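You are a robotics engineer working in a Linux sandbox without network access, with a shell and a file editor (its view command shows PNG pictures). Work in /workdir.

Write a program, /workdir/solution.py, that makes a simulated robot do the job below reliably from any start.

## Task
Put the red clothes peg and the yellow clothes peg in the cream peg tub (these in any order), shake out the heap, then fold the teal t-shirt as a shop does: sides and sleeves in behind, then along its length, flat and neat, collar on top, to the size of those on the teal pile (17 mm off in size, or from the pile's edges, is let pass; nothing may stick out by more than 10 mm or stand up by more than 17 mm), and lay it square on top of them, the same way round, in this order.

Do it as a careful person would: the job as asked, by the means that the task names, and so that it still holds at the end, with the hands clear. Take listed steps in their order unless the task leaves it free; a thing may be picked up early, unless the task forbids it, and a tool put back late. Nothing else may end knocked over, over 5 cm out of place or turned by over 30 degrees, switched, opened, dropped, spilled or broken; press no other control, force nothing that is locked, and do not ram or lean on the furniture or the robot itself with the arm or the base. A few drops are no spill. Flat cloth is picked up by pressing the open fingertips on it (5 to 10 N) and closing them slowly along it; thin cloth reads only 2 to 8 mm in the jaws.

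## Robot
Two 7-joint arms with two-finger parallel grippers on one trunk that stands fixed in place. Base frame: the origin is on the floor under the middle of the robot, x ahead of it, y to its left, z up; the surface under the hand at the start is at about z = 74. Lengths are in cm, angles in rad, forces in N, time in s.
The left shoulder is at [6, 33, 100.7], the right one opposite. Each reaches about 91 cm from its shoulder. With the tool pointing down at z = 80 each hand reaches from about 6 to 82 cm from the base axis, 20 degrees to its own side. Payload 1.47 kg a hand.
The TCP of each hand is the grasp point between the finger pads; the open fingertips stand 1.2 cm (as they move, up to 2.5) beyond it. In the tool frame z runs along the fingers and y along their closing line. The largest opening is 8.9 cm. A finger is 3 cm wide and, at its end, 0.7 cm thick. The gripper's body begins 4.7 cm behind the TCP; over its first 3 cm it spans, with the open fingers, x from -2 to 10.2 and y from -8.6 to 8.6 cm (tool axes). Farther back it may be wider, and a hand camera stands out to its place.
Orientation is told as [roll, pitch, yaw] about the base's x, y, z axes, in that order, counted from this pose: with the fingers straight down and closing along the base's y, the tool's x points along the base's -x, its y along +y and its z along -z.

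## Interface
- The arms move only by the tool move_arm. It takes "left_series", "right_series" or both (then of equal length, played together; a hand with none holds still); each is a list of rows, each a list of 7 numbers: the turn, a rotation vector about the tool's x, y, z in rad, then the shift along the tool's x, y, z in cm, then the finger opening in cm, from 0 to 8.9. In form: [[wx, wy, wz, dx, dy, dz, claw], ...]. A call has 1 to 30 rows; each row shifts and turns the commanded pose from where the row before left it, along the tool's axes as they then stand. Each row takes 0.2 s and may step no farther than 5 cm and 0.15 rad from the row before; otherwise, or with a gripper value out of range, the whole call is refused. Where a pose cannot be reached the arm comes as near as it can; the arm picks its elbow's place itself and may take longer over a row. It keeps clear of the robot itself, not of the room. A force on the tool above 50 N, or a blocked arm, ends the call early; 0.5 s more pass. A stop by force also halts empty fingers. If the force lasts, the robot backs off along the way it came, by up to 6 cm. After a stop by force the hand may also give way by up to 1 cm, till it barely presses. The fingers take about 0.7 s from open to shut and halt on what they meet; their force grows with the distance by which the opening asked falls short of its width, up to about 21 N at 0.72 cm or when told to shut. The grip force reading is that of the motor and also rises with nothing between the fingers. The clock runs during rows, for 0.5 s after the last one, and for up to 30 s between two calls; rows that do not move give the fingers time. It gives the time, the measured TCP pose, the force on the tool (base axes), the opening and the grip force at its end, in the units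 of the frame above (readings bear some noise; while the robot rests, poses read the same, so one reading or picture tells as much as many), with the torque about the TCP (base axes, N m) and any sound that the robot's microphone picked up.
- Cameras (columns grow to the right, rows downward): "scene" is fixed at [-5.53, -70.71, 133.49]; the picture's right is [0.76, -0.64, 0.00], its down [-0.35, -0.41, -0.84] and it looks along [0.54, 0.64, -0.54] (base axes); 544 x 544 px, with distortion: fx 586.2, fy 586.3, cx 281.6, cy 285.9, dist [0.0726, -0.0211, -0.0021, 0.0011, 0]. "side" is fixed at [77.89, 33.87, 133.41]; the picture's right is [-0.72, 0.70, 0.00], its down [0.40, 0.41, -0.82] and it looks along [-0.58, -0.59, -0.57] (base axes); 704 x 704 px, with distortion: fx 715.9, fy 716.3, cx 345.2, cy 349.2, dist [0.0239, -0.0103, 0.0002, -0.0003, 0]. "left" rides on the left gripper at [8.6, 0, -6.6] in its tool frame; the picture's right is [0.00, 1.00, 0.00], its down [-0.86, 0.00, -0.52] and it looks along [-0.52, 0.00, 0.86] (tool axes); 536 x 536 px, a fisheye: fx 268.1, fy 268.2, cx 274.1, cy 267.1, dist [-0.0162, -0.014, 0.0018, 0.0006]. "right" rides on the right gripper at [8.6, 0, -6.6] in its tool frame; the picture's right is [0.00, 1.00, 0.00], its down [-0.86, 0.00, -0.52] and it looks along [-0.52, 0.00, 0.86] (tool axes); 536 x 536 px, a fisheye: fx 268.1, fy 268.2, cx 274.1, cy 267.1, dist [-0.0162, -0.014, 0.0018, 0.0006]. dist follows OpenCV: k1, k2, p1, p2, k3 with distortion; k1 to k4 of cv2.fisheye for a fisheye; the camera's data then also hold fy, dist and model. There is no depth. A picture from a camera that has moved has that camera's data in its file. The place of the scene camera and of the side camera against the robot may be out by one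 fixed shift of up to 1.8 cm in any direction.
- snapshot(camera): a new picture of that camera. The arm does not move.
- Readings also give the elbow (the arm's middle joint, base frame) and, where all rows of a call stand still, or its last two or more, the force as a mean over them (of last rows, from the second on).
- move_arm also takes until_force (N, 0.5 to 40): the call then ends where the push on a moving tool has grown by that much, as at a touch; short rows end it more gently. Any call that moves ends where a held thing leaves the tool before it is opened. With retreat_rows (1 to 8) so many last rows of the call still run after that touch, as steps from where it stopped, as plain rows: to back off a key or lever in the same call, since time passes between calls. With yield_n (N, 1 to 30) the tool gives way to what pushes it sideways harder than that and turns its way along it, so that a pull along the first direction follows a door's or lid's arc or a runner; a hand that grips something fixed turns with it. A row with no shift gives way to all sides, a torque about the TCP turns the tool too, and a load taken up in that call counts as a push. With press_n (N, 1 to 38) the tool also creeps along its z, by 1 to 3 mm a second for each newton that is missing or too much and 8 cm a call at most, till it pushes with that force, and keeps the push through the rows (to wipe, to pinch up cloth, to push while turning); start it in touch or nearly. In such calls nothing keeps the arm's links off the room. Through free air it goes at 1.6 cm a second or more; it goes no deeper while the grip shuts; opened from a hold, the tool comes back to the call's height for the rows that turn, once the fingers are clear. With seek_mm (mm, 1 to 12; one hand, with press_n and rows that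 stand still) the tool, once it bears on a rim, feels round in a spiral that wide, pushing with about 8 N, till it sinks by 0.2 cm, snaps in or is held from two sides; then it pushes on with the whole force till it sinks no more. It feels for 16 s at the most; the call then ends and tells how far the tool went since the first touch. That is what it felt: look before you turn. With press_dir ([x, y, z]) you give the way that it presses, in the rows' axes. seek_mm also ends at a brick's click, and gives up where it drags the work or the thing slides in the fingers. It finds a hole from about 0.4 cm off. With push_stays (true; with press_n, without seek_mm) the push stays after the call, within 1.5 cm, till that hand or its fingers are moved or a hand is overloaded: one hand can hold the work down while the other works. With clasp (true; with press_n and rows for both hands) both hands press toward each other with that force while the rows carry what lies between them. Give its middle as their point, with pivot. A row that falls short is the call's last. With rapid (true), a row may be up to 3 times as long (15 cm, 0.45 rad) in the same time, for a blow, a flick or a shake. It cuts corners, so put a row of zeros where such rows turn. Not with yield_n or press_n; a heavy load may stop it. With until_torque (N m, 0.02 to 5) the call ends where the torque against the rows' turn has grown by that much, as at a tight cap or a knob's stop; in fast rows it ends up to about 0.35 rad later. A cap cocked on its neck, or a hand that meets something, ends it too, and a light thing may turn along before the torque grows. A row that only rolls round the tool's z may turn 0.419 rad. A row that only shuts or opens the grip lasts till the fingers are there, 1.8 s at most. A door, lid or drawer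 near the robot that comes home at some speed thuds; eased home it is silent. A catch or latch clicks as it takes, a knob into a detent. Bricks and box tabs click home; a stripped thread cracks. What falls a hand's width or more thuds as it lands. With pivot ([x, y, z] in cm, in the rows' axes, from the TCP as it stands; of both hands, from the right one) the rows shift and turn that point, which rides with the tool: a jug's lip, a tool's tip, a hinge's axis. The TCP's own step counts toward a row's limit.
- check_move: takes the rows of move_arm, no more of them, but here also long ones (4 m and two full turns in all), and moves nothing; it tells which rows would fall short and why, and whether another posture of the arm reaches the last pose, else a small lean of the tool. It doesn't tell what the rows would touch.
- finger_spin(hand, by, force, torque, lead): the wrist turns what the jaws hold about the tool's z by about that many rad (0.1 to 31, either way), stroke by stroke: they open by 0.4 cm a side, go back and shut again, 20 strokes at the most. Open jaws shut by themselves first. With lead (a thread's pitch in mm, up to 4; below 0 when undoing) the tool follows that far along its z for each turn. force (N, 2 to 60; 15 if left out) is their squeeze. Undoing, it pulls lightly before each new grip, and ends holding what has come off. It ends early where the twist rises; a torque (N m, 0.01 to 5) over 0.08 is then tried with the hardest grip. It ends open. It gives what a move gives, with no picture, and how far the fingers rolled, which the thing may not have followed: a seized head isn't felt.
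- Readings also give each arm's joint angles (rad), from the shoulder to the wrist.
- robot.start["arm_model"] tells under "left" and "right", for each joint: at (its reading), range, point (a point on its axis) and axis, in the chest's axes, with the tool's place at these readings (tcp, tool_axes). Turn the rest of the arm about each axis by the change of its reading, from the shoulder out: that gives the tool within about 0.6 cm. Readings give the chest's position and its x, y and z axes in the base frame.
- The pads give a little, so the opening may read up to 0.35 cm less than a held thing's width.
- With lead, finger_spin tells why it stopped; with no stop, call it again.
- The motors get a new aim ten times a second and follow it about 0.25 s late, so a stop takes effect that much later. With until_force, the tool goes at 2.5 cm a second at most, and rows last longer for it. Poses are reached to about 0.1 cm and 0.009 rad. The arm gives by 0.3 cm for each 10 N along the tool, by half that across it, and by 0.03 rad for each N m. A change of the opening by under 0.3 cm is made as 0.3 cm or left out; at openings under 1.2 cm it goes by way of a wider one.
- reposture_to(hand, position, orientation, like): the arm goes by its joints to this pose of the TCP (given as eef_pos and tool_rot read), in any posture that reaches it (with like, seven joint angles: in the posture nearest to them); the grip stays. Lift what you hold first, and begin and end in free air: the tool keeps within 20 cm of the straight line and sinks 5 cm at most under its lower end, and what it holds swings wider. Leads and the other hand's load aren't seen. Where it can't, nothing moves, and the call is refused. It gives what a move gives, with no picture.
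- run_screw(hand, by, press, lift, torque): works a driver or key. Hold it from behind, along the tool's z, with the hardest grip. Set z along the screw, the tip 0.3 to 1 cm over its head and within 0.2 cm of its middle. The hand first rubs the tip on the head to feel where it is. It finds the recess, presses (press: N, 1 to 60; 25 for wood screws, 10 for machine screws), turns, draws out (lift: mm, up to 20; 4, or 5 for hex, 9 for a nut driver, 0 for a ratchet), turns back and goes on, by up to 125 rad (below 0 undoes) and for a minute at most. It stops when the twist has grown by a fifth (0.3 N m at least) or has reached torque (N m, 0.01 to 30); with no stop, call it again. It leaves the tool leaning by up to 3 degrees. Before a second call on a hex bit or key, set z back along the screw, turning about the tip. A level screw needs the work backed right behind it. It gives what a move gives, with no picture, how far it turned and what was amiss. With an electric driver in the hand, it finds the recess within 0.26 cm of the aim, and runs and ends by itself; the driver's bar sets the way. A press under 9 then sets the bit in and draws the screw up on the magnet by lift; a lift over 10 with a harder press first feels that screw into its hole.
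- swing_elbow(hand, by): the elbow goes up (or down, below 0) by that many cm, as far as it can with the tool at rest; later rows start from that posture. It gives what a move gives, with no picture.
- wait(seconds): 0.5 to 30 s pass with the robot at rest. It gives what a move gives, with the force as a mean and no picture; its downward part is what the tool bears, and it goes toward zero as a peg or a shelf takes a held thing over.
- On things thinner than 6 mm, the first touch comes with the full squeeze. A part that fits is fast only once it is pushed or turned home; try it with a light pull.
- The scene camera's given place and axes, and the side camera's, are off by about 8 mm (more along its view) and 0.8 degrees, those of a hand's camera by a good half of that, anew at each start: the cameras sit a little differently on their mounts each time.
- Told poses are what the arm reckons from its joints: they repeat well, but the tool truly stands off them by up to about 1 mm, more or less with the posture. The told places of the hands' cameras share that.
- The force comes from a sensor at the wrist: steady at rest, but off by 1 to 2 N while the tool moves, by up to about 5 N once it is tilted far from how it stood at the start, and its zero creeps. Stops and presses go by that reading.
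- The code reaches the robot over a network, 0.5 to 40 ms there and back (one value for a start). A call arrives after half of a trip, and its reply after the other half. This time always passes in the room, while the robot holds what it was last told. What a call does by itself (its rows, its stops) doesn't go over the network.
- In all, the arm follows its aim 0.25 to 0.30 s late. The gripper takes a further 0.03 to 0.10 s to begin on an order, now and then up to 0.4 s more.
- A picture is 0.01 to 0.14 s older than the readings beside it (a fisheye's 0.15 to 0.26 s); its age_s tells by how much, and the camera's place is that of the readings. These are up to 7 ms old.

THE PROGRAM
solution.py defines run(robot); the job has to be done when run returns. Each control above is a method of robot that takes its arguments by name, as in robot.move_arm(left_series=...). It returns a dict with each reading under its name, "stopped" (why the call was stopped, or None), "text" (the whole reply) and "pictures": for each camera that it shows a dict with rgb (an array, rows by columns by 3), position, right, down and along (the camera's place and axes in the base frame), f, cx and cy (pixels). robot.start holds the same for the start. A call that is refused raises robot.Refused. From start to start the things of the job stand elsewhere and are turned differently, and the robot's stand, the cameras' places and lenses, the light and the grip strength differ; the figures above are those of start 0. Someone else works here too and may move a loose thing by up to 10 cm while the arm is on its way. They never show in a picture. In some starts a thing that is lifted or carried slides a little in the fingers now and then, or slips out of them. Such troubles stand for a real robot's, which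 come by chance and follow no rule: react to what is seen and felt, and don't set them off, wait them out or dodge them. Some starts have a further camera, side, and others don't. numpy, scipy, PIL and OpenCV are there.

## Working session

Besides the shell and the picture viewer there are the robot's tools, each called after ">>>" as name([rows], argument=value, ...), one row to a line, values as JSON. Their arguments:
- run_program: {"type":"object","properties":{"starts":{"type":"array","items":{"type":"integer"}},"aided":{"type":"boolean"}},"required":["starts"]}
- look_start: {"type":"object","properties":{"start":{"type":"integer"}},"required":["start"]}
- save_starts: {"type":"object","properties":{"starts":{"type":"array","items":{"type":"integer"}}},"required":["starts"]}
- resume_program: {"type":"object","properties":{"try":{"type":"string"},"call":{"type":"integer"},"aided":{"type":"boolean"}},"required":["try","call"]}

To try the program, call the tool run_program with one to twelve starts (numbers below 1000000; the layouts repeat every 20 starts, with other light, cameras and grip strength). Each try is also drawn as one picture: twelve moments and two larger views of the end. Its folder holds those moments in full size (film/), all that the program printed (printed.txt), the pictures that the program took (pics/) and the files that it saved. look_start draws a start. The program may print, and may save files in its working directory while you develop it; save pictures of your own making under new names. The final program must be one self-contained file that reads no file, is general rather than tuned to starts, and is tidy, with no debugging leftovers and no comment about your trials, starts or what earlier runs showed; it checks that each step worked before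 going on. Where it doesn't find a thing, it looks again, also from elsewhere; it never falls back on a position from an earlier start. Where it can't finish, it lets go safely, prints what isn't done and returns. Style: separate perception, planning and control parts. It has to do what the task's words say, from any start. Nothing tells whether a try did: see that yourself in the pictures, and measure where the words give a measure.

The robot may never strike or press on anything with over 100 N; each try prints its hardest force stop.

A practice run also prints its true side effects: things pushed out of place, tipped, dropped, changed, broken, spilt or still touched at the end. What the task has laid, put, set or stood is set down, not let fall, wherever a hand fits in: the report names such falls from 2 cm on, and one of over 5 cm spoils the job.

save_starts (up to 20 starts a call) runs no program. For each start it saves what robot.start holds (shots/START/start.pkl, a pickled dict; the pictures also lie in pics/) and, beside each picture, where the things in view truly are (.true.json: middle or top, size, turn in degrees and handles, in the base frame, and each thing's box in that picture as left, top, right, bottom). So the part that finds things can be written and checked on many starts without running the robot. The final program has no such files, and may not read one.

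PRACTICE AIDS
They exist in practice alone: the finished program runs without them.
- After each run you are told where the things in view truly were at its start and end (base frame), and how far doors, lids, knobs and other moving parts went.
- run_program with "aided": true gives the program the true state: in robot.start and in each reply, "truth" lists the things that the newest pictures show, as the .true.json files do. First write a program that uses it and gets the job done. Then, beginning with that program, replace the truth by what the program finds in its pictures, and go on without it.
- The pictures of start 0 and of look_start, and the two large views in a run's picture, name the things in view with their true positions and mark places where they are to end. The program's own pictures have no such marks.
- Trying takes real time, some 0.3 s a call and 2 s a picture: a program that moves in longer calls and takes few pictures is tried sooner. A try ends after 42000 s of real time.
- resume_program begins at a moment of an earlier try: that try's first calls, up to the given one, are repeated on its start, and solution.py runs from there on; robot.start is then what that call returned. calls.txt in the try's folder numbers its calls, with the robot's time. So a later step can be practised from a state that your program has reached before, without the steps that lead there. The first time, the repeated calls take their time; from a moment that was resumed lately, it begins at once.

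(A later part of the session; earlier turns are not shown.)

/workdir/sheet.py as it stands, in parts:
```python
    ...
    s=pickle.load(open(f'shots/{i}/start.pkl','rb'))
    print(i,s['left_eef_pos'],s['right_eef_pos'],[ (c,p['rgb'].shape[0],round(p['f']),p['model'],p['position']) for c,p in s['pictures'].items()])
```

View /workdir/pics/sheet_left.png

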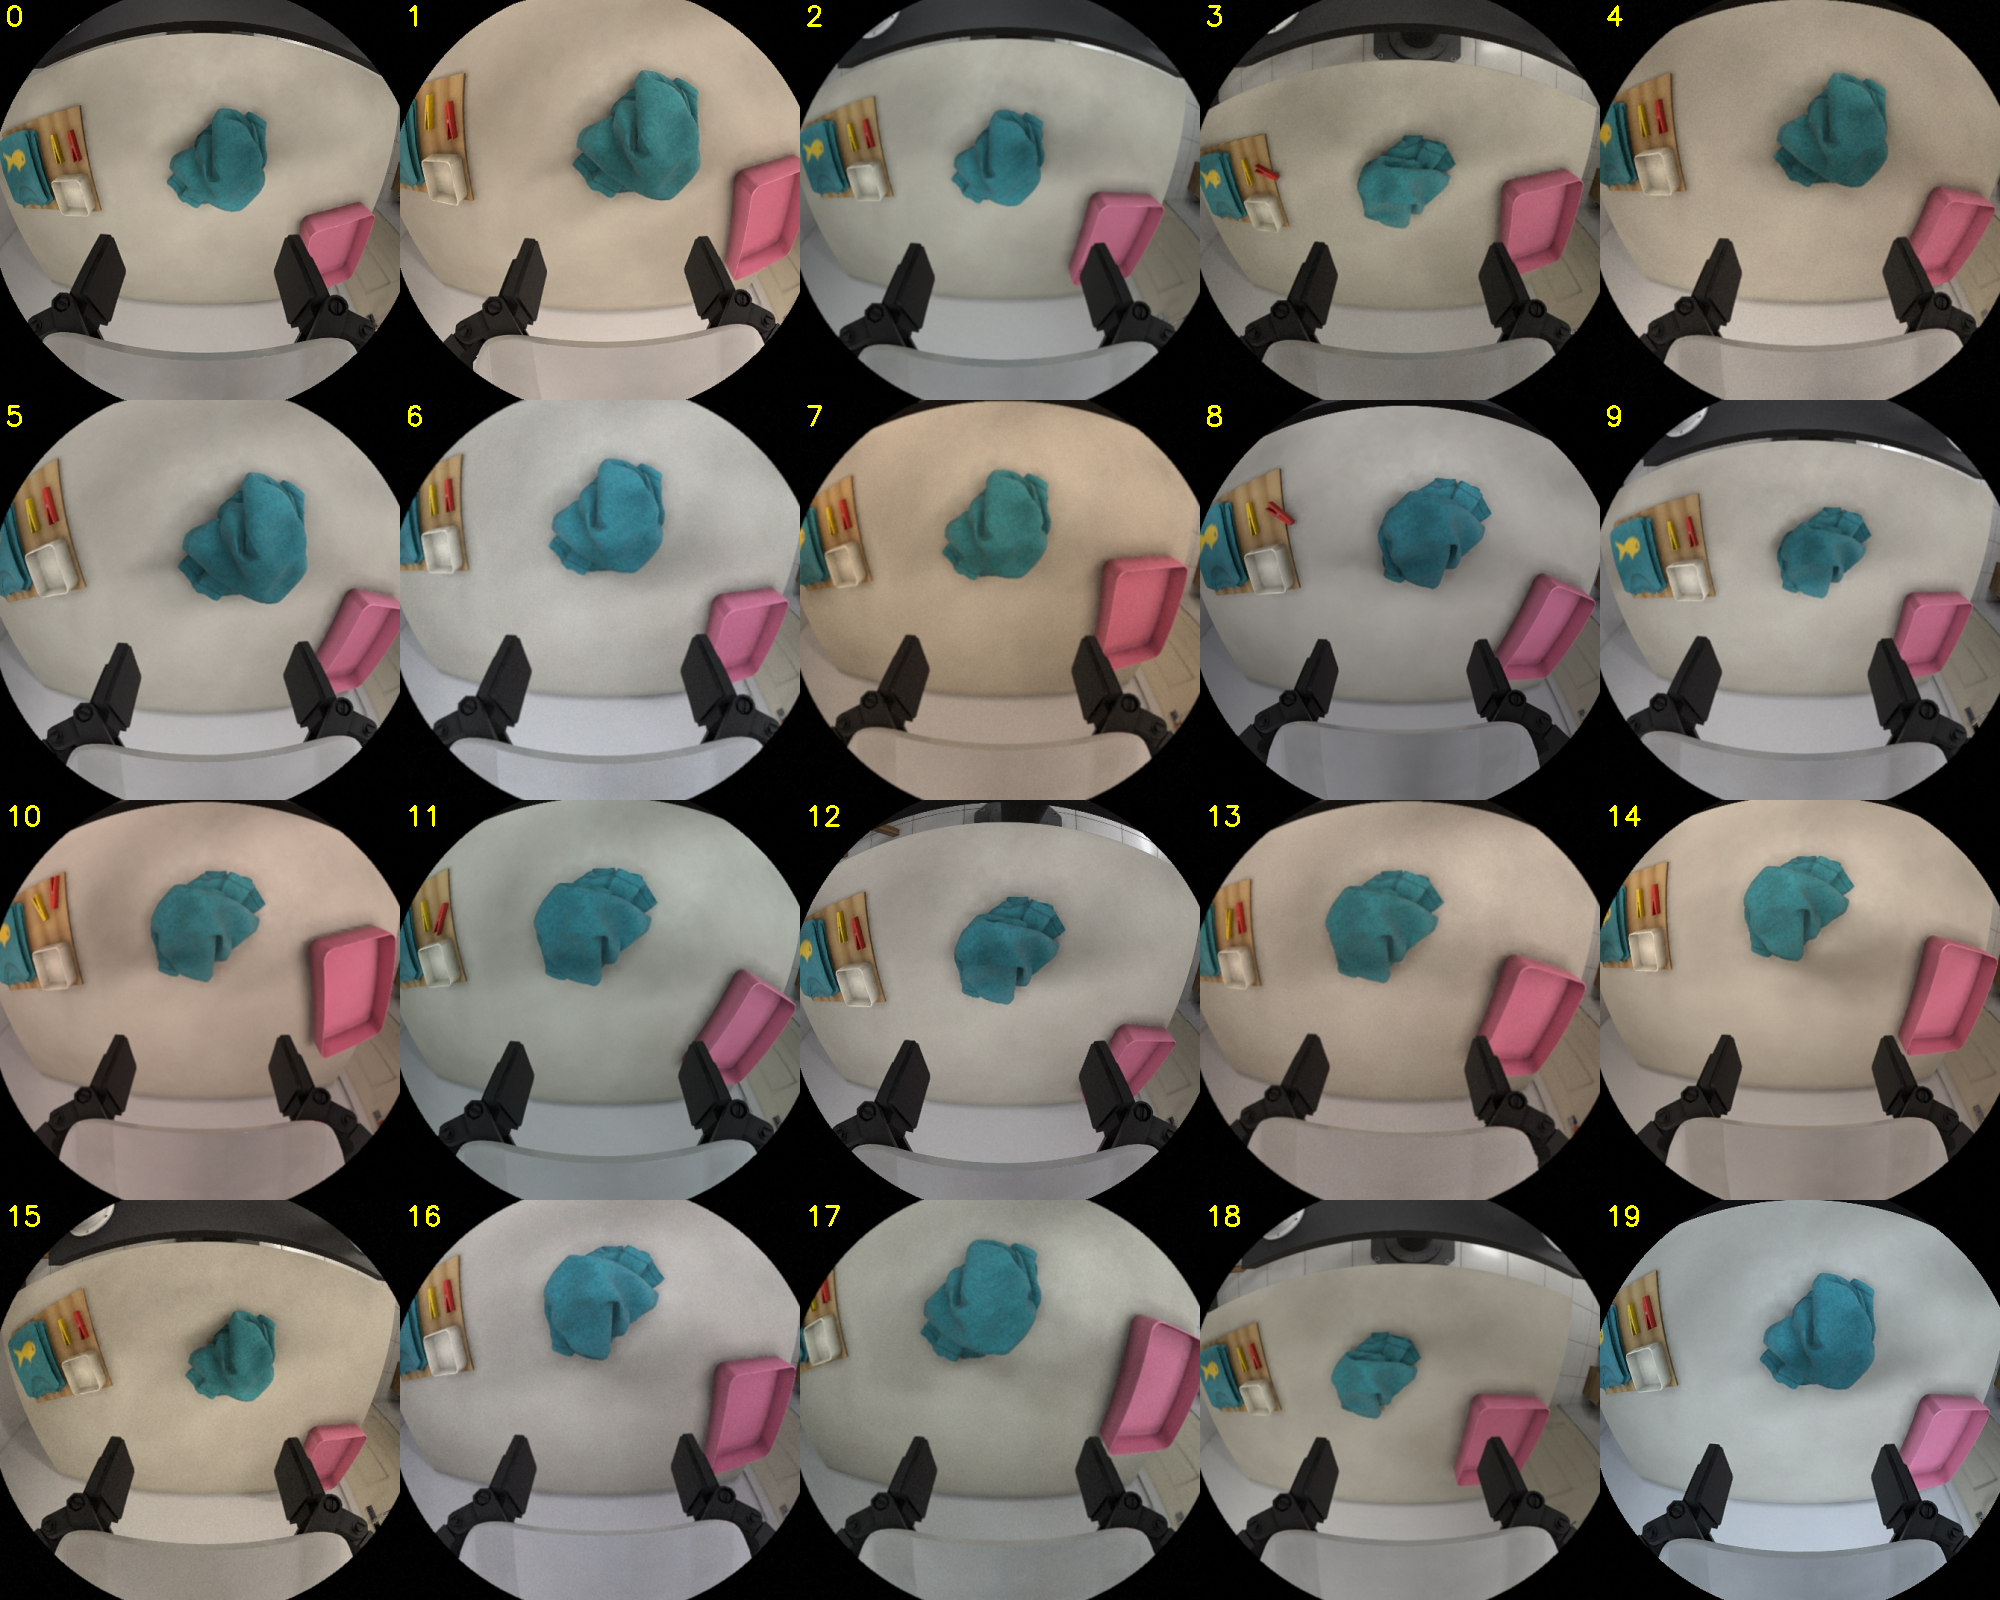

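View /workdir/pics/sheet_right.png

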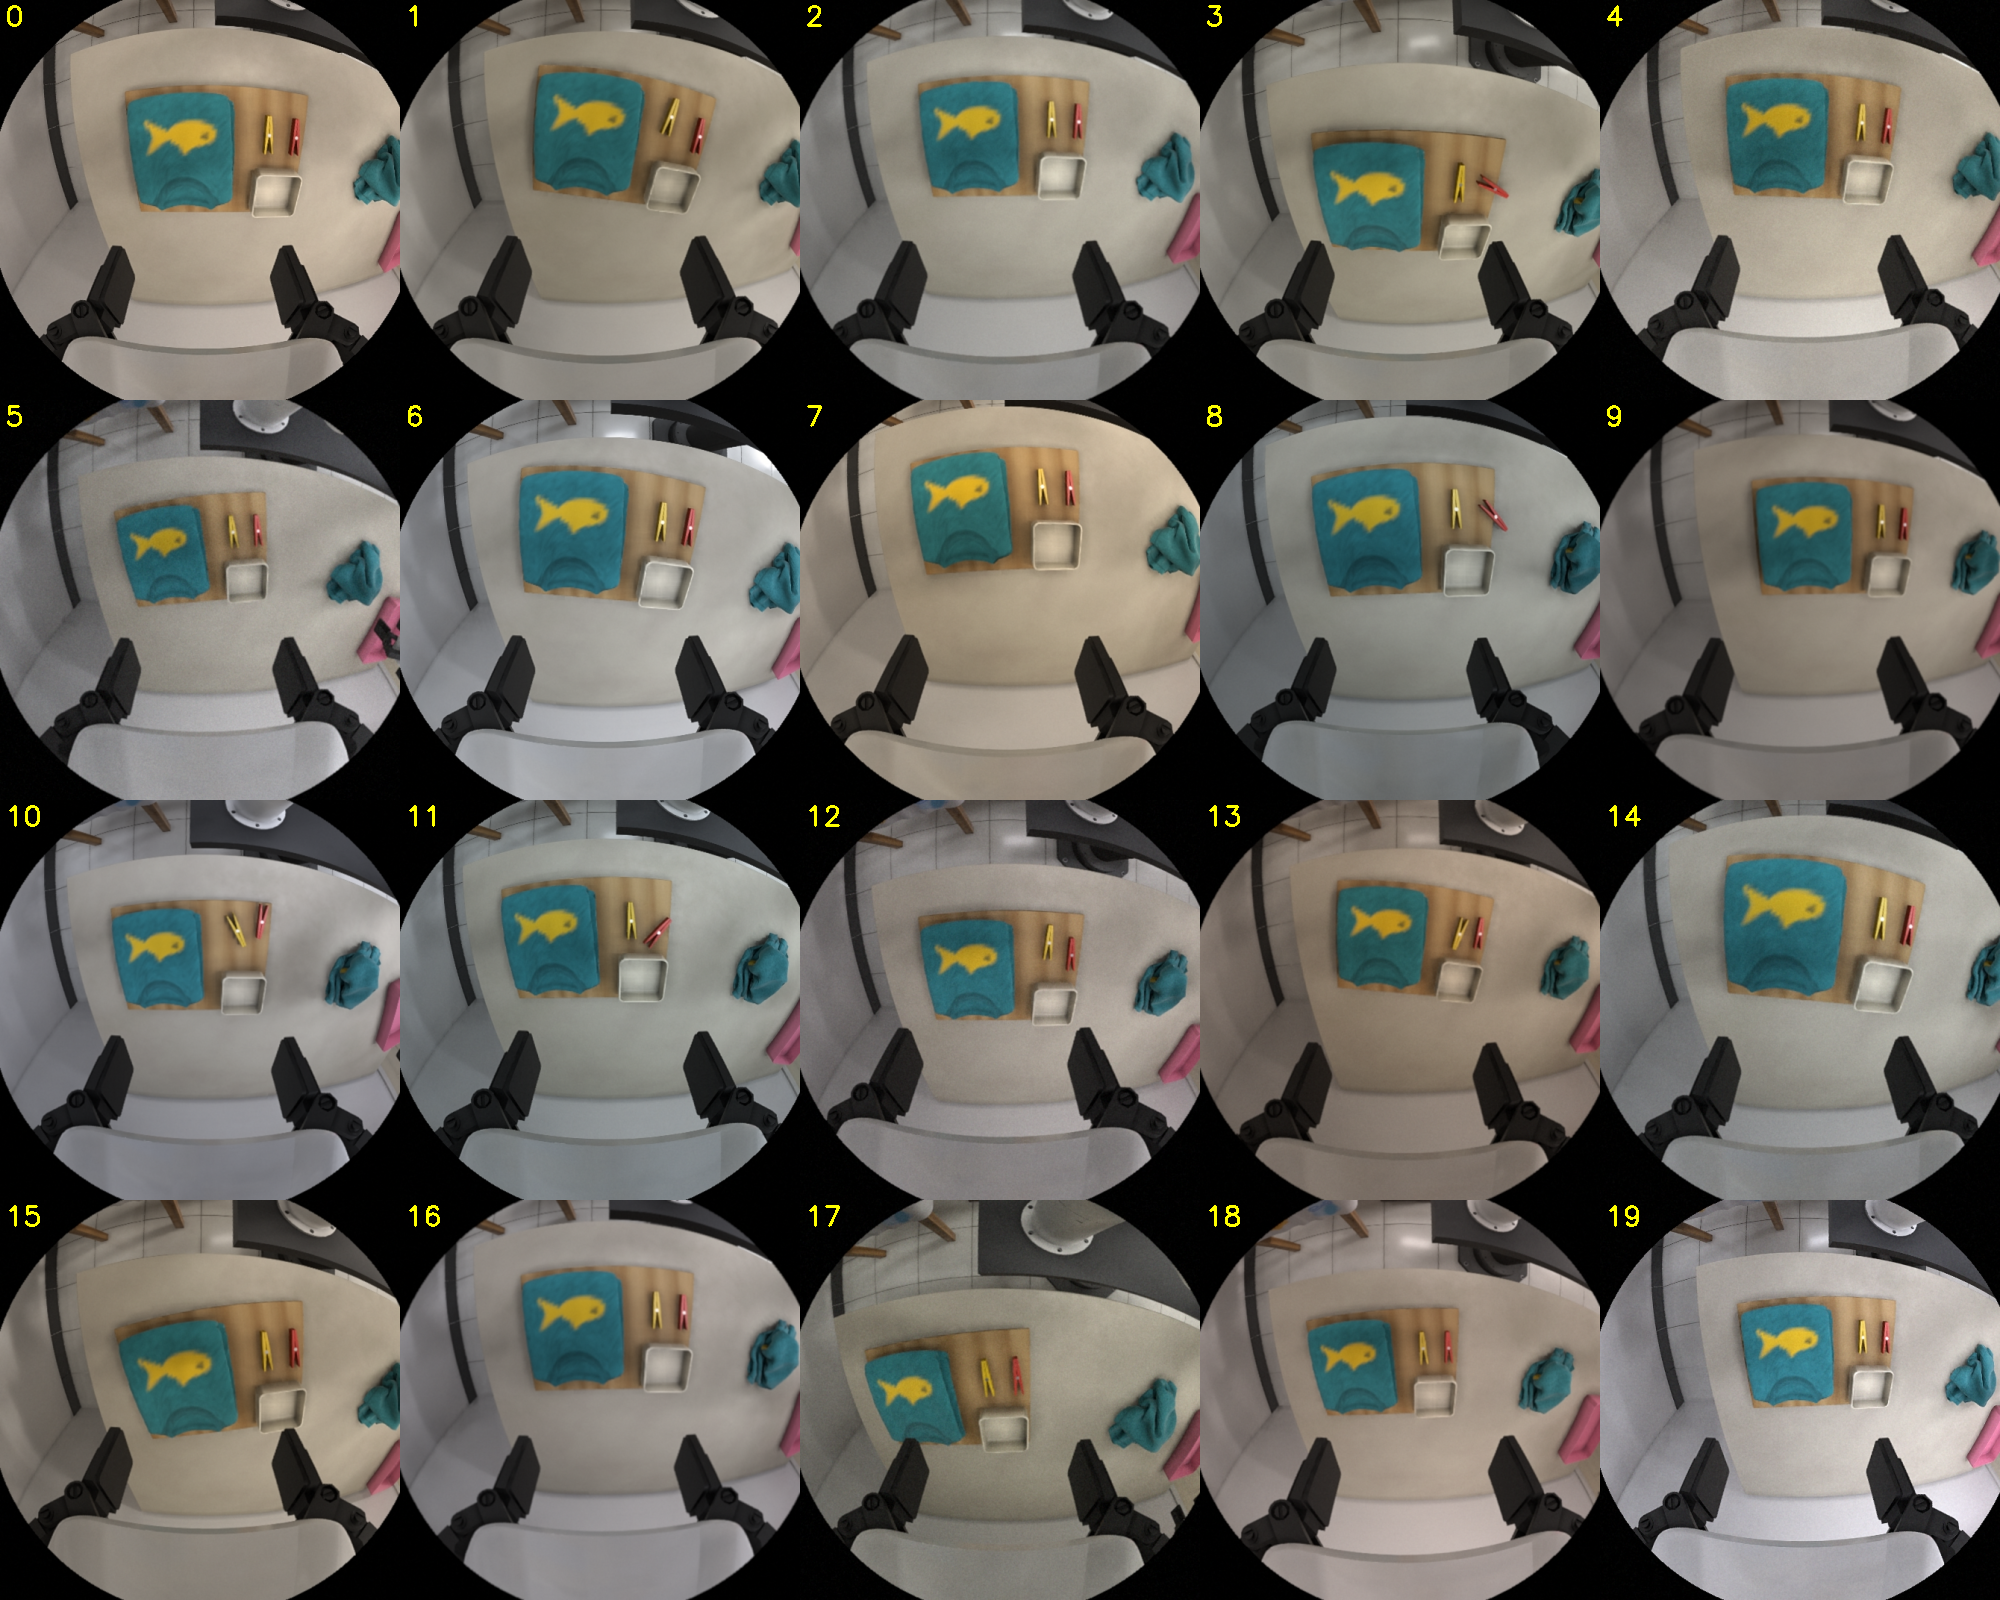

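View /workdir/pics/sheet_scene.png

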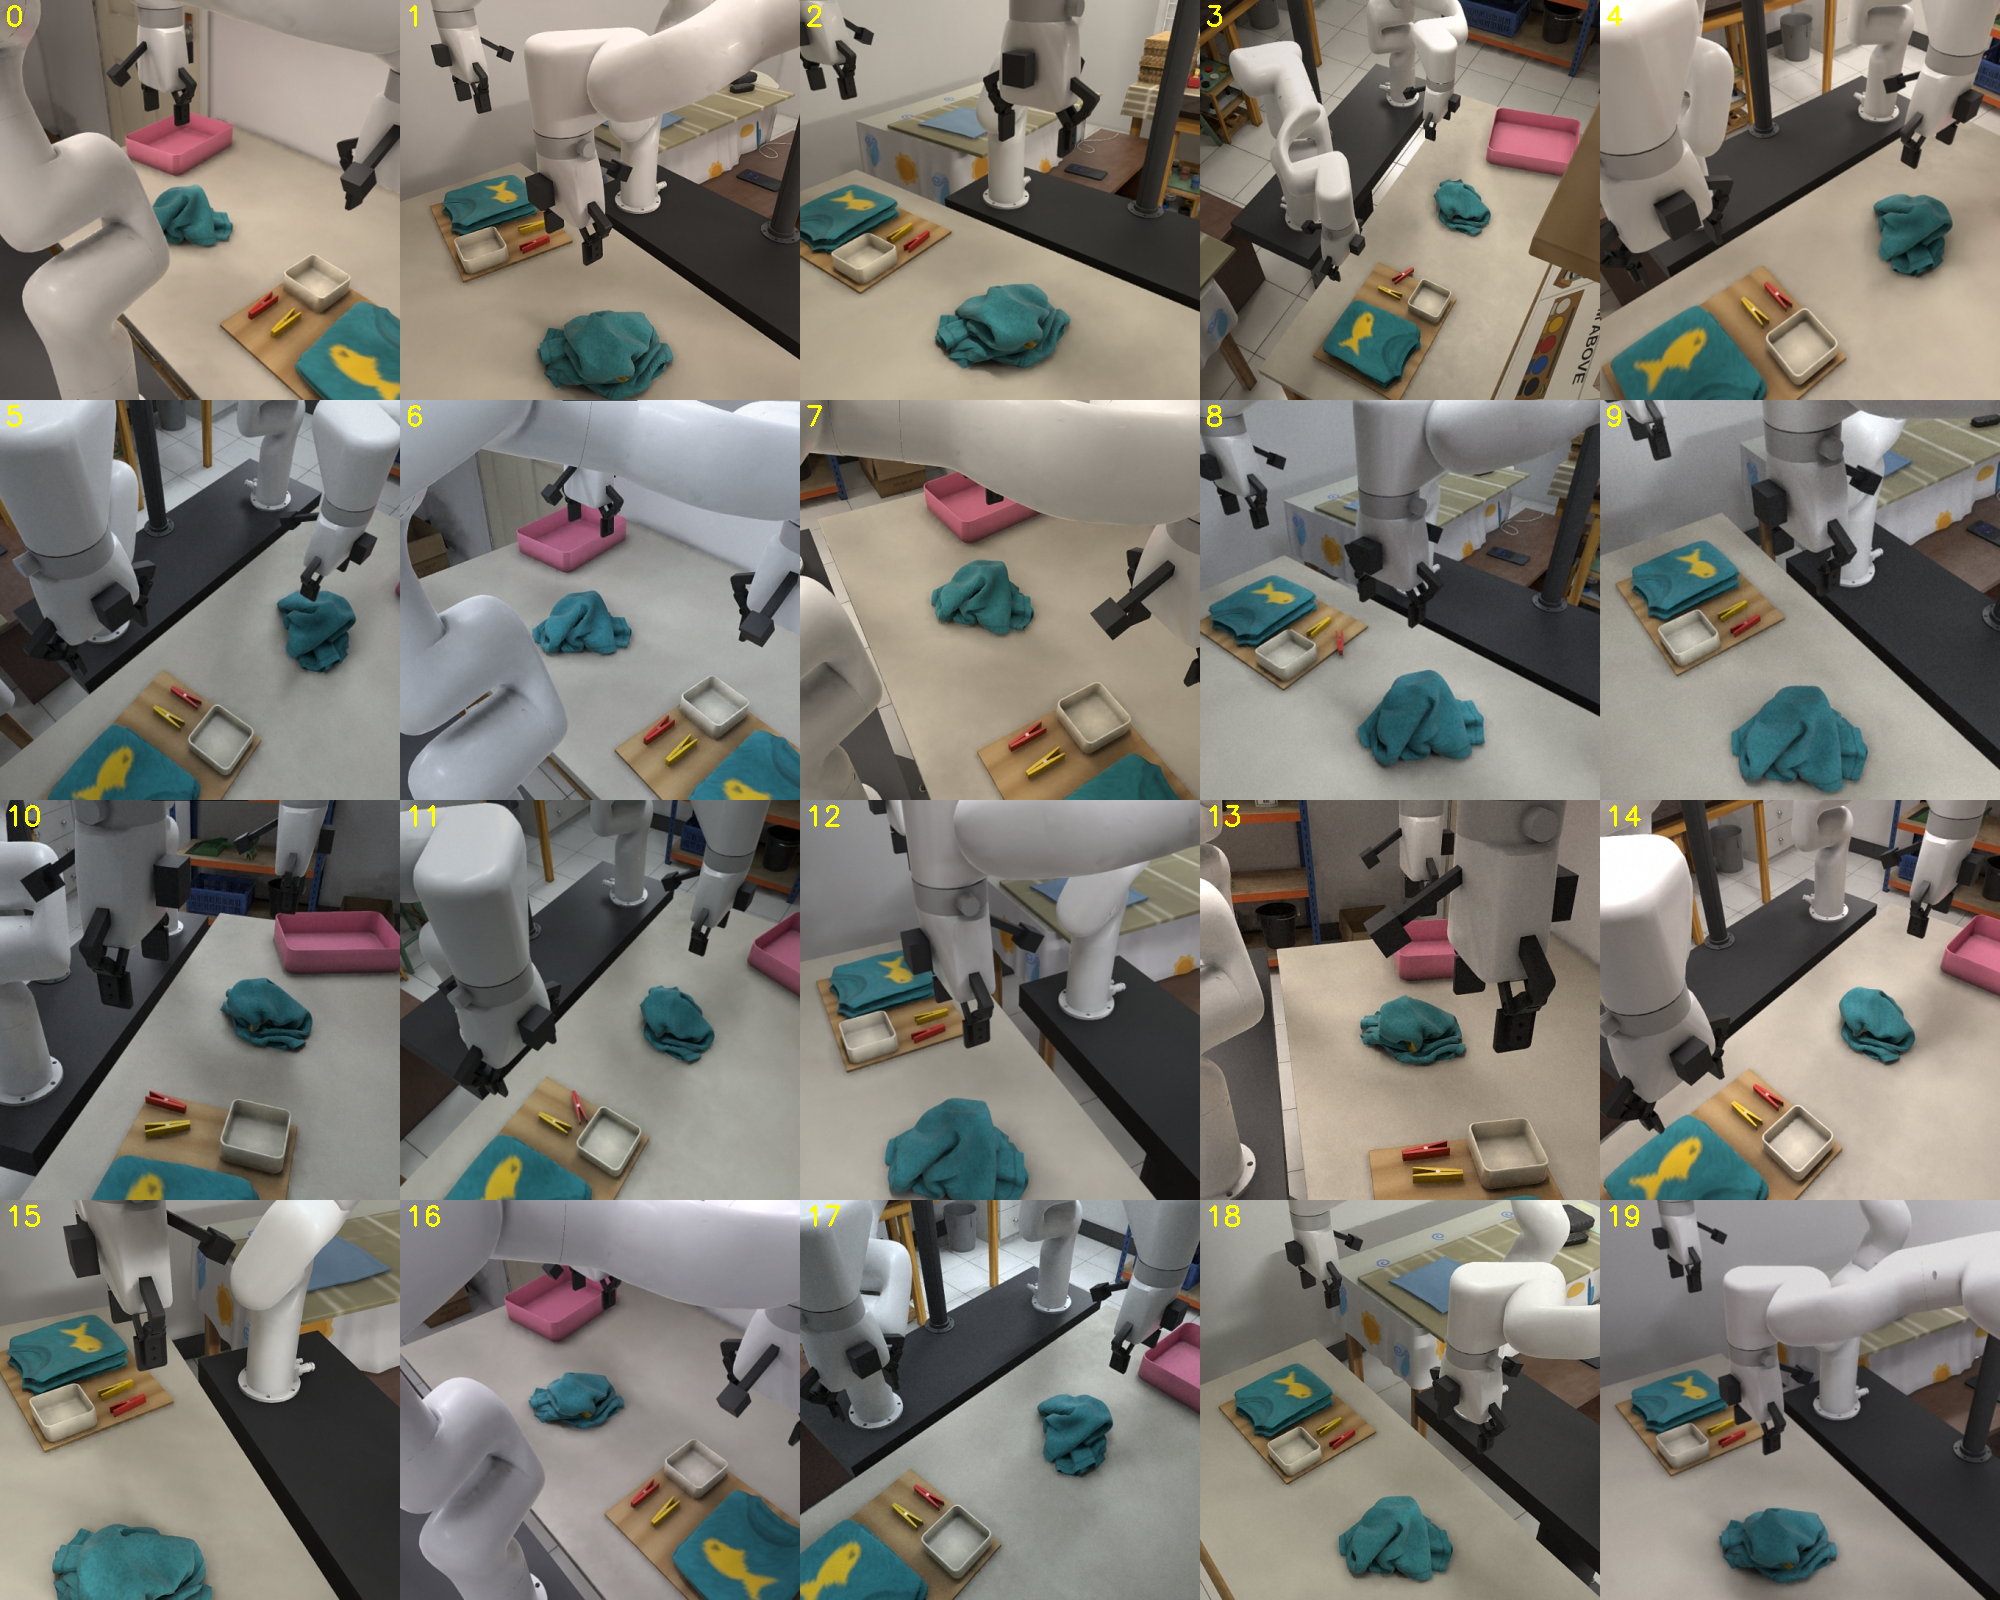

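```bash
cd /workdir; cat > tr.py <<'E'
import json,glob
for i in range(20):
    seen={}
    for f in sorted(glob.glob(f'shots/{i}/pics/*.true.json')):
        for t in json.load(open(f))['things']:
            seen[(t['name'],str(t.get('centre',t.get('top'))))]=t
    print('---',i)
    for (n,_),t in sorted(seen.items()):
        if n=='peg tub': continue
        if n=='teal t-shirt': print('  ',n,t['centre'],t['top_z'],t['lies_open'])
        else: print('  ',n,t.get('centre'),t.get('size'),t.get('yaw'),t.get('tilt') or '')
E
python3 tr.py
```

```text
--- 0
   cream peg tub [50.6, -34.5, 76.8] [9.5, 9.5, 4.0] -90.0 
   folded teal t-shirt [43.1, -52.6, 77.9] [18.9, 22.9, 2.1] -89.0 
   folded teal t-shirt [44.1, -52.2, 75.8] [18.9, 22.9, 2.1] -92.0 
   plywood shirt board [43.6, -45.9, 74.4] [34.0, 26.0, 0.8] -90.0 
   red clothes peg [39.1, -31.4, 75.6] [1.7, 7.2, 1.6] -86.0 
   teal t-shirt [44.9, 0.3, 77.0] 83.8 0.2
   yellow clothes peg [39.1, -36.9, 75.6] [1.7, 7.2, 1.6] -86.0 
--- 1
   cream peg tub [49.2, -38.2, 76.8] [9.5, 9.5, 4.0] -99.0 
   folded teal t-shirt [39.1, -55.1, 77.9] [18.9, 22.9, 2.1] -97.0 
   folded teal t-shirt [40.1, -55.4, 75.8] [18.9, 22.9, 2.1] -100.0 
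   plywood shirt board [40.6, -48.5, 74.4] [34.0, 26.0, 0.8] -99.0 
   red clothes peg [38.3, -33.5, 75.6] [1.7, 7.2, 1.6] -95.0 
   teal t-shirt [44.9, 0.3, 77.0] 83.8 0.2
   yellow clothes peg [35.1, -39.7, 75.6] [1.7, 7.2, 1.6] -104.0 
--- 2
   cream peg tub [47.5, -38.5, 76.8] [9.5, 9.5, 4.0] -89.0 
   folded teal t-shirt [40.2, -56.8, 77.9] [18.9, 22.9, 2.1] -88.0 
   folded teal t-shirt [41.2, -56.3, 75.8] [18.9, 22.9, 2.1] -91.0 
   plywood shirt board [40.6, -50.1, 74.4] [34.0, 26.0, 0.8] -89.0 
   red clothes peg [36.0, -35.6, 75.6] [1.7, 7.2, 1.6] -85.0 
   teal t-shirt [44.9, -4.7, 77.0] 83.8 0.2
   yellow clothes peg [36.1, -41.1, 75.6] [1.7, 7.2, 1.6] -85.0 
--- 3
   cream peg tub [55.5, -43.3, 76.8] [9.5, 9.5, 4.0] -91.0 
   folded teal t-shirt [47.6, -61.3, 77.9] [18.9, 22.9, 2.1] -90.0 
   folded teal t-shirt [48.6, -61.0, 75.8] [18.9, 22.9, 2.1] -93.0 
   plywood shirt board [48.3, -54.6, 74.4] [34.0, 26.0, 0.8] -91.0 
   red clothes peg [44.7, -38.7, 75.6] [1.7, 7.2, 1.6] 154.0 
   teal t-shirt [48.1, -7.3, 77.0] 83.8 0.2
   yellow clothes peg [44.0, -45.5, 75.6] [1.7, 7.2, 1.6] -87.0 
--- 4
   cream peg tub [49.6, -37.1, 76.8] [9.5, 9.5, 4.0] -92.0 
   folded teal t-shirt [41.3, -54.9, 77.9] [18.9, 22.9, 2.1] -91.0 
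   folded teal t-shirt [42.3, -54.8, 75.8] [18.9, 22.9, 2.1] -94.0 
   plywood shirt board [42.1, -48.3, 74.4] [34.0, 26.0, 0.8] -92.0 
   red clothes peg [38.2, -33.6, 75.6] [1.7, 7.2, 1.6] -88.0 
   teal t-shirt [44.9, 0.3, 77.0] 83.8 0.2
   yellow clothes peg [38.0, -39.1, 75.6] [1.7, 7.2, 1.6] -88.0 
--- 5
   cream peg tub [47.1, -35.6, 76.8] [9.5, 9.5, 4.0] -84.0 
   folded teal t-shirt [41.4, -54.4, 77.9] [18.9, 22.9, 2.1] -83.0 
   folded teal t-shirt [42.6, -53.5, 75.8] [18.9, 22.9, 2.1] -86.0 
   plywood shirt board [41.3, -47.8, 74.4] [34.0, 26.0, 0.8] -84.0 
   red clothes peg [35.3, -33.8, 75.6] [1.7, 7.2, 1.6] -80.0 
   teal t-shirt [44.9, 0.3, 77.0] 83.8 0.2
   yellow clothes peg [35.9, -39.3, 75.6] [1.7, 7.2, 1.6] -80.0 
--- 6
   cream peg tub [51.4, -36.0, 76.8] [9.5, 9.5, 4.0] -95.0 
   folded teal t-shirt [42.2, -53.4, 77.9] [18.9, 22.9, 2.1] -94.0 
   folded teal t-shirt [43.2, -53.5, 75.8] [18.9, 22.9, 2.1] -97.0 
   plywood shirt board [43.3, -46.8, 74.4] [34.0, 26.0, 0.8] -95.0 
   red clothes peg [40.2, -32.0, 75.6] [1.7, 7.2, 1.6] -91.0 
   teal t-shirt [49.9, 0.3, 77.0] 83.8 0.2
   yellow clothes peg [39.7, -37.4, 75.6] [1.7, 7.2, 1.6] -91.0 
--- 7
   cream peg tub [49.0, -36.1, 76.8] [9.5, 9.5, 4.0] -87.0 
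   folded teal t-shirt [42.5, -54.7, 77.9] [18.9, 22.9, 2.1] -86.0 
   folded teal t-shirt [43.7, -54.0, 75.8] [18.9, 22.9, 2.1] -88.0 
   plywood shirt board [42.6, -48.0, 74.4] [34.0, 26.0, 0.8] -87.0 
   red clothes peg [37.4, -33.7, 75.6] [1.7, 7.2, 1.6] -83.0 
   teal t-shirt [44.9, 0.3, 77.0] 83.8 0.2
   yellow clothes peg [37.7, -39.2, 75.6] [1.7, 7.2, 1.6] -83.0 
--- 8
   cream peg tub [48.6, -34.7, 76.8] [9.5, 9.5, 4.0] -88.0 
   folded teal t-shirt [41.9, -53.1, 77.9] [18.9, 22.9, 2.1] -86.0 
   folded teal t-shirt [43.1, -52.5, 75.8] [18.9, 22.9, 2.1] -89.0 
   plywood shirt board [42.1, -46.4, 74.4] [34.0, 26.0, 0.8] -88.0 
   red clothes peg [37.8, -29.9, 75.6] [1.7, 7.2, 1.6] 140.0 
   teal t-shirt [43.1, -2.2, 77.0] 83.8 0.2
   yellow clothes peg [37.3, -37.6, 75.6] [1.7, 7.2, 1.6] -84.0 
--- 9
   cream peg tub [48.5, -33.6, 76.8] [9.5, 9.5, 4.0] -89.0 
   folded teal t-shirt [41.3, -51.8, 77.9] [18.9, 22.9, 2.1] -88.0 
   folded teal t-shirt [42.3, -51.4, 75.8] [18.9, 22.9, 2.1] -90.0 
   plywood shirt board [41.7, -45.2, 74.4] [34.0, 26.0, 0.8] -89.0 
   red clothes peg [37.0, -30.7, 75.6] [1.7, 7.2, 1.6] -85.0 
   teal t-shirt [43.1, -2.3, 77.0] 83.8 0.2
   yellow clothes peg [37.1, -36.2, 75.6] [1.7, 7.2, 1.6] -85.0 
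--- 10
   cream peg tub [48.8, -34.7, 76.8] [9.5, 9.5, 4.0] -89.0 
   folded teal t-shirt [41.5, -53.0, 77.9] [18.9, 22.9, 2.1] -88.0 
   folded teal t-shirt [42.5, -52.5, 75.8] [18.9, 22.9, 2.1] -91.0 
   plywood shirt board [41.9, -46.3, 74.4] [34.0, 26.0, 0.8] -89.0 
   red clothes peg [32.8, -31.8, 75.6] [1.7, 7.2, 1.6] 84.0 
   teal t-shirt [43.1, -2.3, 77.0] 83.8 0.2
   yellow clothes peg [34.9, -36.7, 75.6] [1.7, 7.2, 1.6] 117.0 
--- 11
   cream peg tub [47.1, -40.9, 76.8] [9.5, 9.5, 4.0] -89.0 
   folded teal t-shirt [40.0, -59.2, 77.9] [18.9, 22.9, 2.1] -88.0 
   folded teal t-shirt [41.0, -58.7, 75.8] [18.9, 22.9, 2.1] -90.0 
   plywood shirt board [40.4, -52.5, 74.4] [34.0, 26.0, 0.8] -89.0 
   red clothes peg [37.7, -38.2, 75.6] [1.7, 7.2, 1.6] -126.0 
   teal t-shirt [43.1, -7.3, 77.0] 83.8 0.2
   yellow clothes peg [35.7, -43.6, 75.6] [1.7, 7.2, 1.6] -85.0 
--- 12
   cream peg tub [53.7, -40.5, 76.8] [9.5, 9.5, 4.0] -90.0 
   folded teal t-shirt [46.2, -58.7, 77.9] [18.9, 22.9, 2.1] -89.0 
   folded teal t-shirt [47.2, -58.3, 75.8] [18.9, 22.9, 2.1] -91.0 
   plywood shirt board [46.7, -52.0, 74.4] [34.0, 26.0, 0.8] -90.0 
   red clothes peg [42.2, -37.5, 75.6] [1.7, 7.2, 1.6] -86.0 
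   teal t-shirt [48.1, -7.2, 77.0] 83.8 0.2
   yellow clothes peg [39.8, -42.5, 75.6] [1.7, 7.2, 1.6] -92.0 
--- 13
   cream peg tub [48.3, -42.3, 76.8] [9.5, 9.5, 4.0] -96.0 
   folded teal t-shirt [38.9, -59.6, 77.9] [18.9, 22.9, 2.1] -95.0 
   folded teal t-shirt [39.9, -59.8, 75.8] [18.9, 22.9, 2.1] -97.0 
   pink washing tub [63.4, 26.5, 77.5] [29.5, 22.2, 7.0] -8.0 
   plywood shirt board [40.1, -53.0, 74.4] [34.0, 26.0, 0.8] -96.0 
   red clothes peg [37.2, -38.1, 75.6] [1.7, 7.2, 1.6] -92.0 
   teal t-shirt [43.1, -7.2, 77.0] 83.8 0.2
   yellow clothes peg [37.6, -42.8, 75.6] [1.7, 7.2, 1.6] 75.0 
--- 14
   cream peg tub [48.6, -36.6, 76.8] [9.5, 9.5, 4.0] -96.0 
   folded teal t-shirt [39.2, -53.9, 77.9] [18.9, 22.9, 2.1] -95.0 
   folded teal t-shirt [40.2, -54.1, 75.8] [18.9, 22.9, 2.1] -97.0 
   plywood shirt board [40.4, -47.3, 74.4] [34.0, 26.0, 0.8] -96.0 
   red clothes peg [37.5, -32.4, 75.6] [1.7, 7.2, 1.6] -92.0 
   teal t-shirt [43.1, -2.2, 77.0] 83.8 0.2
   yellow clothes peg [36.9, -37.9, 75.6] [1.7, 7.2, 1.6] -92.0 
--- 15
   cream peg tub [46.6, -36.5, 76.8] [9.5, 9.5, 4.0] -80.0 
   folded teal t-shirt [42.2, -55.6, 77.9] [18.9, 22.9, 2.1] -79.0 
   folded teal t-shirt [43.3, -54.4, 75.8] [18.9, 22.9, 2.1] -82.0 
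   plywood shirt board [41.6, -49.0, 74.4] [34.0, 26.0, 0.8] -80.0 
   red clothes peg [34.7, -35.4, 75.6] [1.7, 7.2, 1.6] -76.0 
   teal t-shirt [44.9, 0.3, 77.0] 83.8 0.2
   yellow clothes peg [35.7, -40.9, 75.6] [1.7, 7.2, 1.6] -76.0 
--- 16
   cream peg tub [49.1, -34.9, 76.8] [9.5, 9.5, 4.0] -89.0 
   folded teal t-shirt [41.8, -53.2, 77.9] [18.9, 22.9, 2.1] -88.0 
   folded teal t-shirt [42.8, -52.7, 75.8] [18.9, 22.9, 2.1] -91.0 
   plywood shirt board [42.2, -46.5, 74.4] [34.0, 26.0, 0.8] -89.0 
   red clothes peg [37.5, -32.1, 75.6] [1.7, 7.2, 1.6] -85.0 
   teal t-shirt [43.1, -2.3, 77.0] 83.8 0.2
   yellow clothes peg [37.6, -37.6, 75.6] [1.7, 7.2, 1.6] -85.0 
--- 17
   cream peg tub [46.3, -41.7, 76.8] [9.5, 9.5, 4.0] -86.0 
   folded teal t-shirt [40.0, -60.4, 77.9] [18.9, 22.9, 2.1] -85.0 
   folded teal t-shirt [41.2, -59.6, 75.8] [18.9, 22.9, 2.1] -88.0 
   pink washing tub [59.0, 32.3, 77.5] [29.5, 22.2, 7.0] -3.0 
   plywood shirt board [40.0, -53.7, 74.4] [34.0, 26.0, 0.8] -86.0 
   red clothes peg [34.6, -39.5, 75.6] [1.7, 7.2, 1.6] -82.0 
   teal t-shirt [44.9, -4.7, 77.0] 83.8 0.2
   yellow clothes peg [35.0, -45.0, 75.6] [1.7, 7.2, 1.6] -82.0 
--- 18
   cream peg tub [52.7, -45.8, 76.8] [9.5, 9.5, 4.0] -87.0 
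   folded teal t-shirt [46.0, -64.2, 77.9] [18.9, 22.9, 2.1] -86.0 
   folded teal t-shirt [47.2, -63.6, 75.8] [18.9, 22.9, 2.1] -89.0 
   plywood shirt board [46.2, -57.6, 74.4] [34.0, 26.0, 0.8] -87.0 
   red clothes peg [41.1, -43.3, 75.6] [1.7, 7.2, 1.6] -83.0 
   teal t-shirt [48.1, -12.3, 77.0] 83.8 0.2
   yellow clothes peg [41.3, -48.8, 75.6] [1.7, 7.2, 1.6] -83.0 
--- 19
   cream peg tub [48.3, -36.6, 76.8] [9.5, 9.5, 4.0] -87.0 
   folded teal t-shirt [41.6, -55.1, 77.9] [18.9, 22.9, 2.1] -86.0 
   folded teal t-shirt [42.8, -54.5, 75.8] [18.9, 22.9, 2.1] -89.0 
   plywood shirt board [41.8, -48.4, 74.4] [34.0, 26.0, 0.8] -87.0 
   red clothes peg [36.7, -34.1, 75.6] [1.7, 7.2, 1.6] -83.0 
   teal t-shirt [44.9, 0.3, 77.0] 83.8 0.2
   yellow clothes peg [36.9, -39.6, 75.6] [1.7, 7.2, 1.6] -83.0 
```

```bash
mkdir -p /workdir/dev && cd /workdir && cat > dev/base.py <<'E'
import numpy as np, cv2, time, pickle
from scipy.spatial.transform import Rotation as Rot, Slerp

TABLE=74.0
DOWN=np.diag([-1.,1.,-1.])
def project(pic,P):
    P=np.asarray(P,float); d=P-np.asarray(pic['position'])
    x=d@np.asarray(pic['right']); y=d@np.asarray(pic['down']); z=d@np.asarray(pic['along'])
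    k=pic['dist']
    if pic['model']=='fisheye':
        r=np.hypot(x,y)+1e-9; t=np.arctan2(r,z); t2=t*t
        s=t*(1+t2*(k[0]+t2*(k[1]+t2*(k[2]+t2*k[3]))))/r
        u,v=x*s,y*s; ok=t<1.15
    else:
        zz=np.maximum(z,1e-3); a,b=x/zz,y/zz; r2=a*a+b*b
        g=1+r2*(k[0]+r2*(k[1]+r2*k[4]))
        u=a*g+2*k[2]*a*b+k[3]*(r2+2*a*a); v=b*g+k[2]*(r2+2*b*b)+2*k[3]*a*b
        ok=(z>1)&(r2<1)
    u=u*pic['f']+pic['cx']; v=v*pic['fy']+pic['cy']
    return np.stack([np.where(ok,u,-1e4),np.where(ok,v,-1e4)],-1)
def topview(pic,z=TABLE,x0=5,x1=95,y0=-85,y1=65,res=0.15):
    # rows: x from far to near, columns: y from left to right
    X,Y=np.meshgrid(np.arange(x1,x0,-res),np.arange(y1,y0,-res),indexing='ij')
    uv=project(pic,np.stack([X,Y,np.full_like(X,z)],-1)).astype(np.float32)
    return cv2.remap(pic['rgb'],uv[...,0],uv[...,1],cv2.INTER_LINEAR)
def grid(im,x1=95,y1=65,res=0.15,step=10):
    im=im.copy()
    for x in range(-100,200,step):
        r=int(round((x1-x)/res))
        if 0<=r<im.shape[0]: im[r,::3]=(255,255,255); cv2.putText(im,str(x),(0,r-2),0,0.4,(255,0,0),1)
    for y in range(-100,200,step):
        c=int(round((y1-y)/res))
        if 0<=c<im.shape[1]: im[::3,c]=(255,255,255); cv2.putText(im,str(y),(c+2,12),0,0.4,(255,0,0),1)
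    return im
E
cat > solution.py <<'E'
import time, os, numpy as np
def run(robot):
    print(os.getcwd(), os.listdir('.'), [m for m in dir(robot) if not m.startswith('_')])
    t=time.time()
    r=robot.move_arm(left_series=[[0,0,0,0,0,1,8.9]]*5)
    print(time.time()-t, r.keys(), r['text'], list(r.get('pictures',{}).keys()))
    print(r.get('truth'))
    t=time.time()
    r=robot.snapshot(camera='left')
    print(time.time()-t, r.keys(), r['text'], list(r.get('pictures',{}).keys()))
    t=time.time()
    r=robot.move_arm(left_series=[[0,0,0,0,0,0.1,8.9]]*30)
    print(time.time()-t, r['time'], r['left_eef_pos'])
    t=time.time()
    r=robot.check_move(left_series=[[0,0,0,0,-50,20,8.9]])
    print(time.time()-t, r)
E
python3 -c "
import sys; sys.path.insert(0,'dev')
from base import *
o=[]
for i in (3,17):
    s=pickle.load(open(f'shots/{i}/start.pkl','rb'))
    a=topview(s['pictures']['left']); b=topview(s['pictures']['right'])
    a[:,600:]=b[:,600:]
    o.append(grid(a))
cv2.imwrite('pics/t.png',np.vstack(o)[...,::-1])
"
```

```text
(no output)
```

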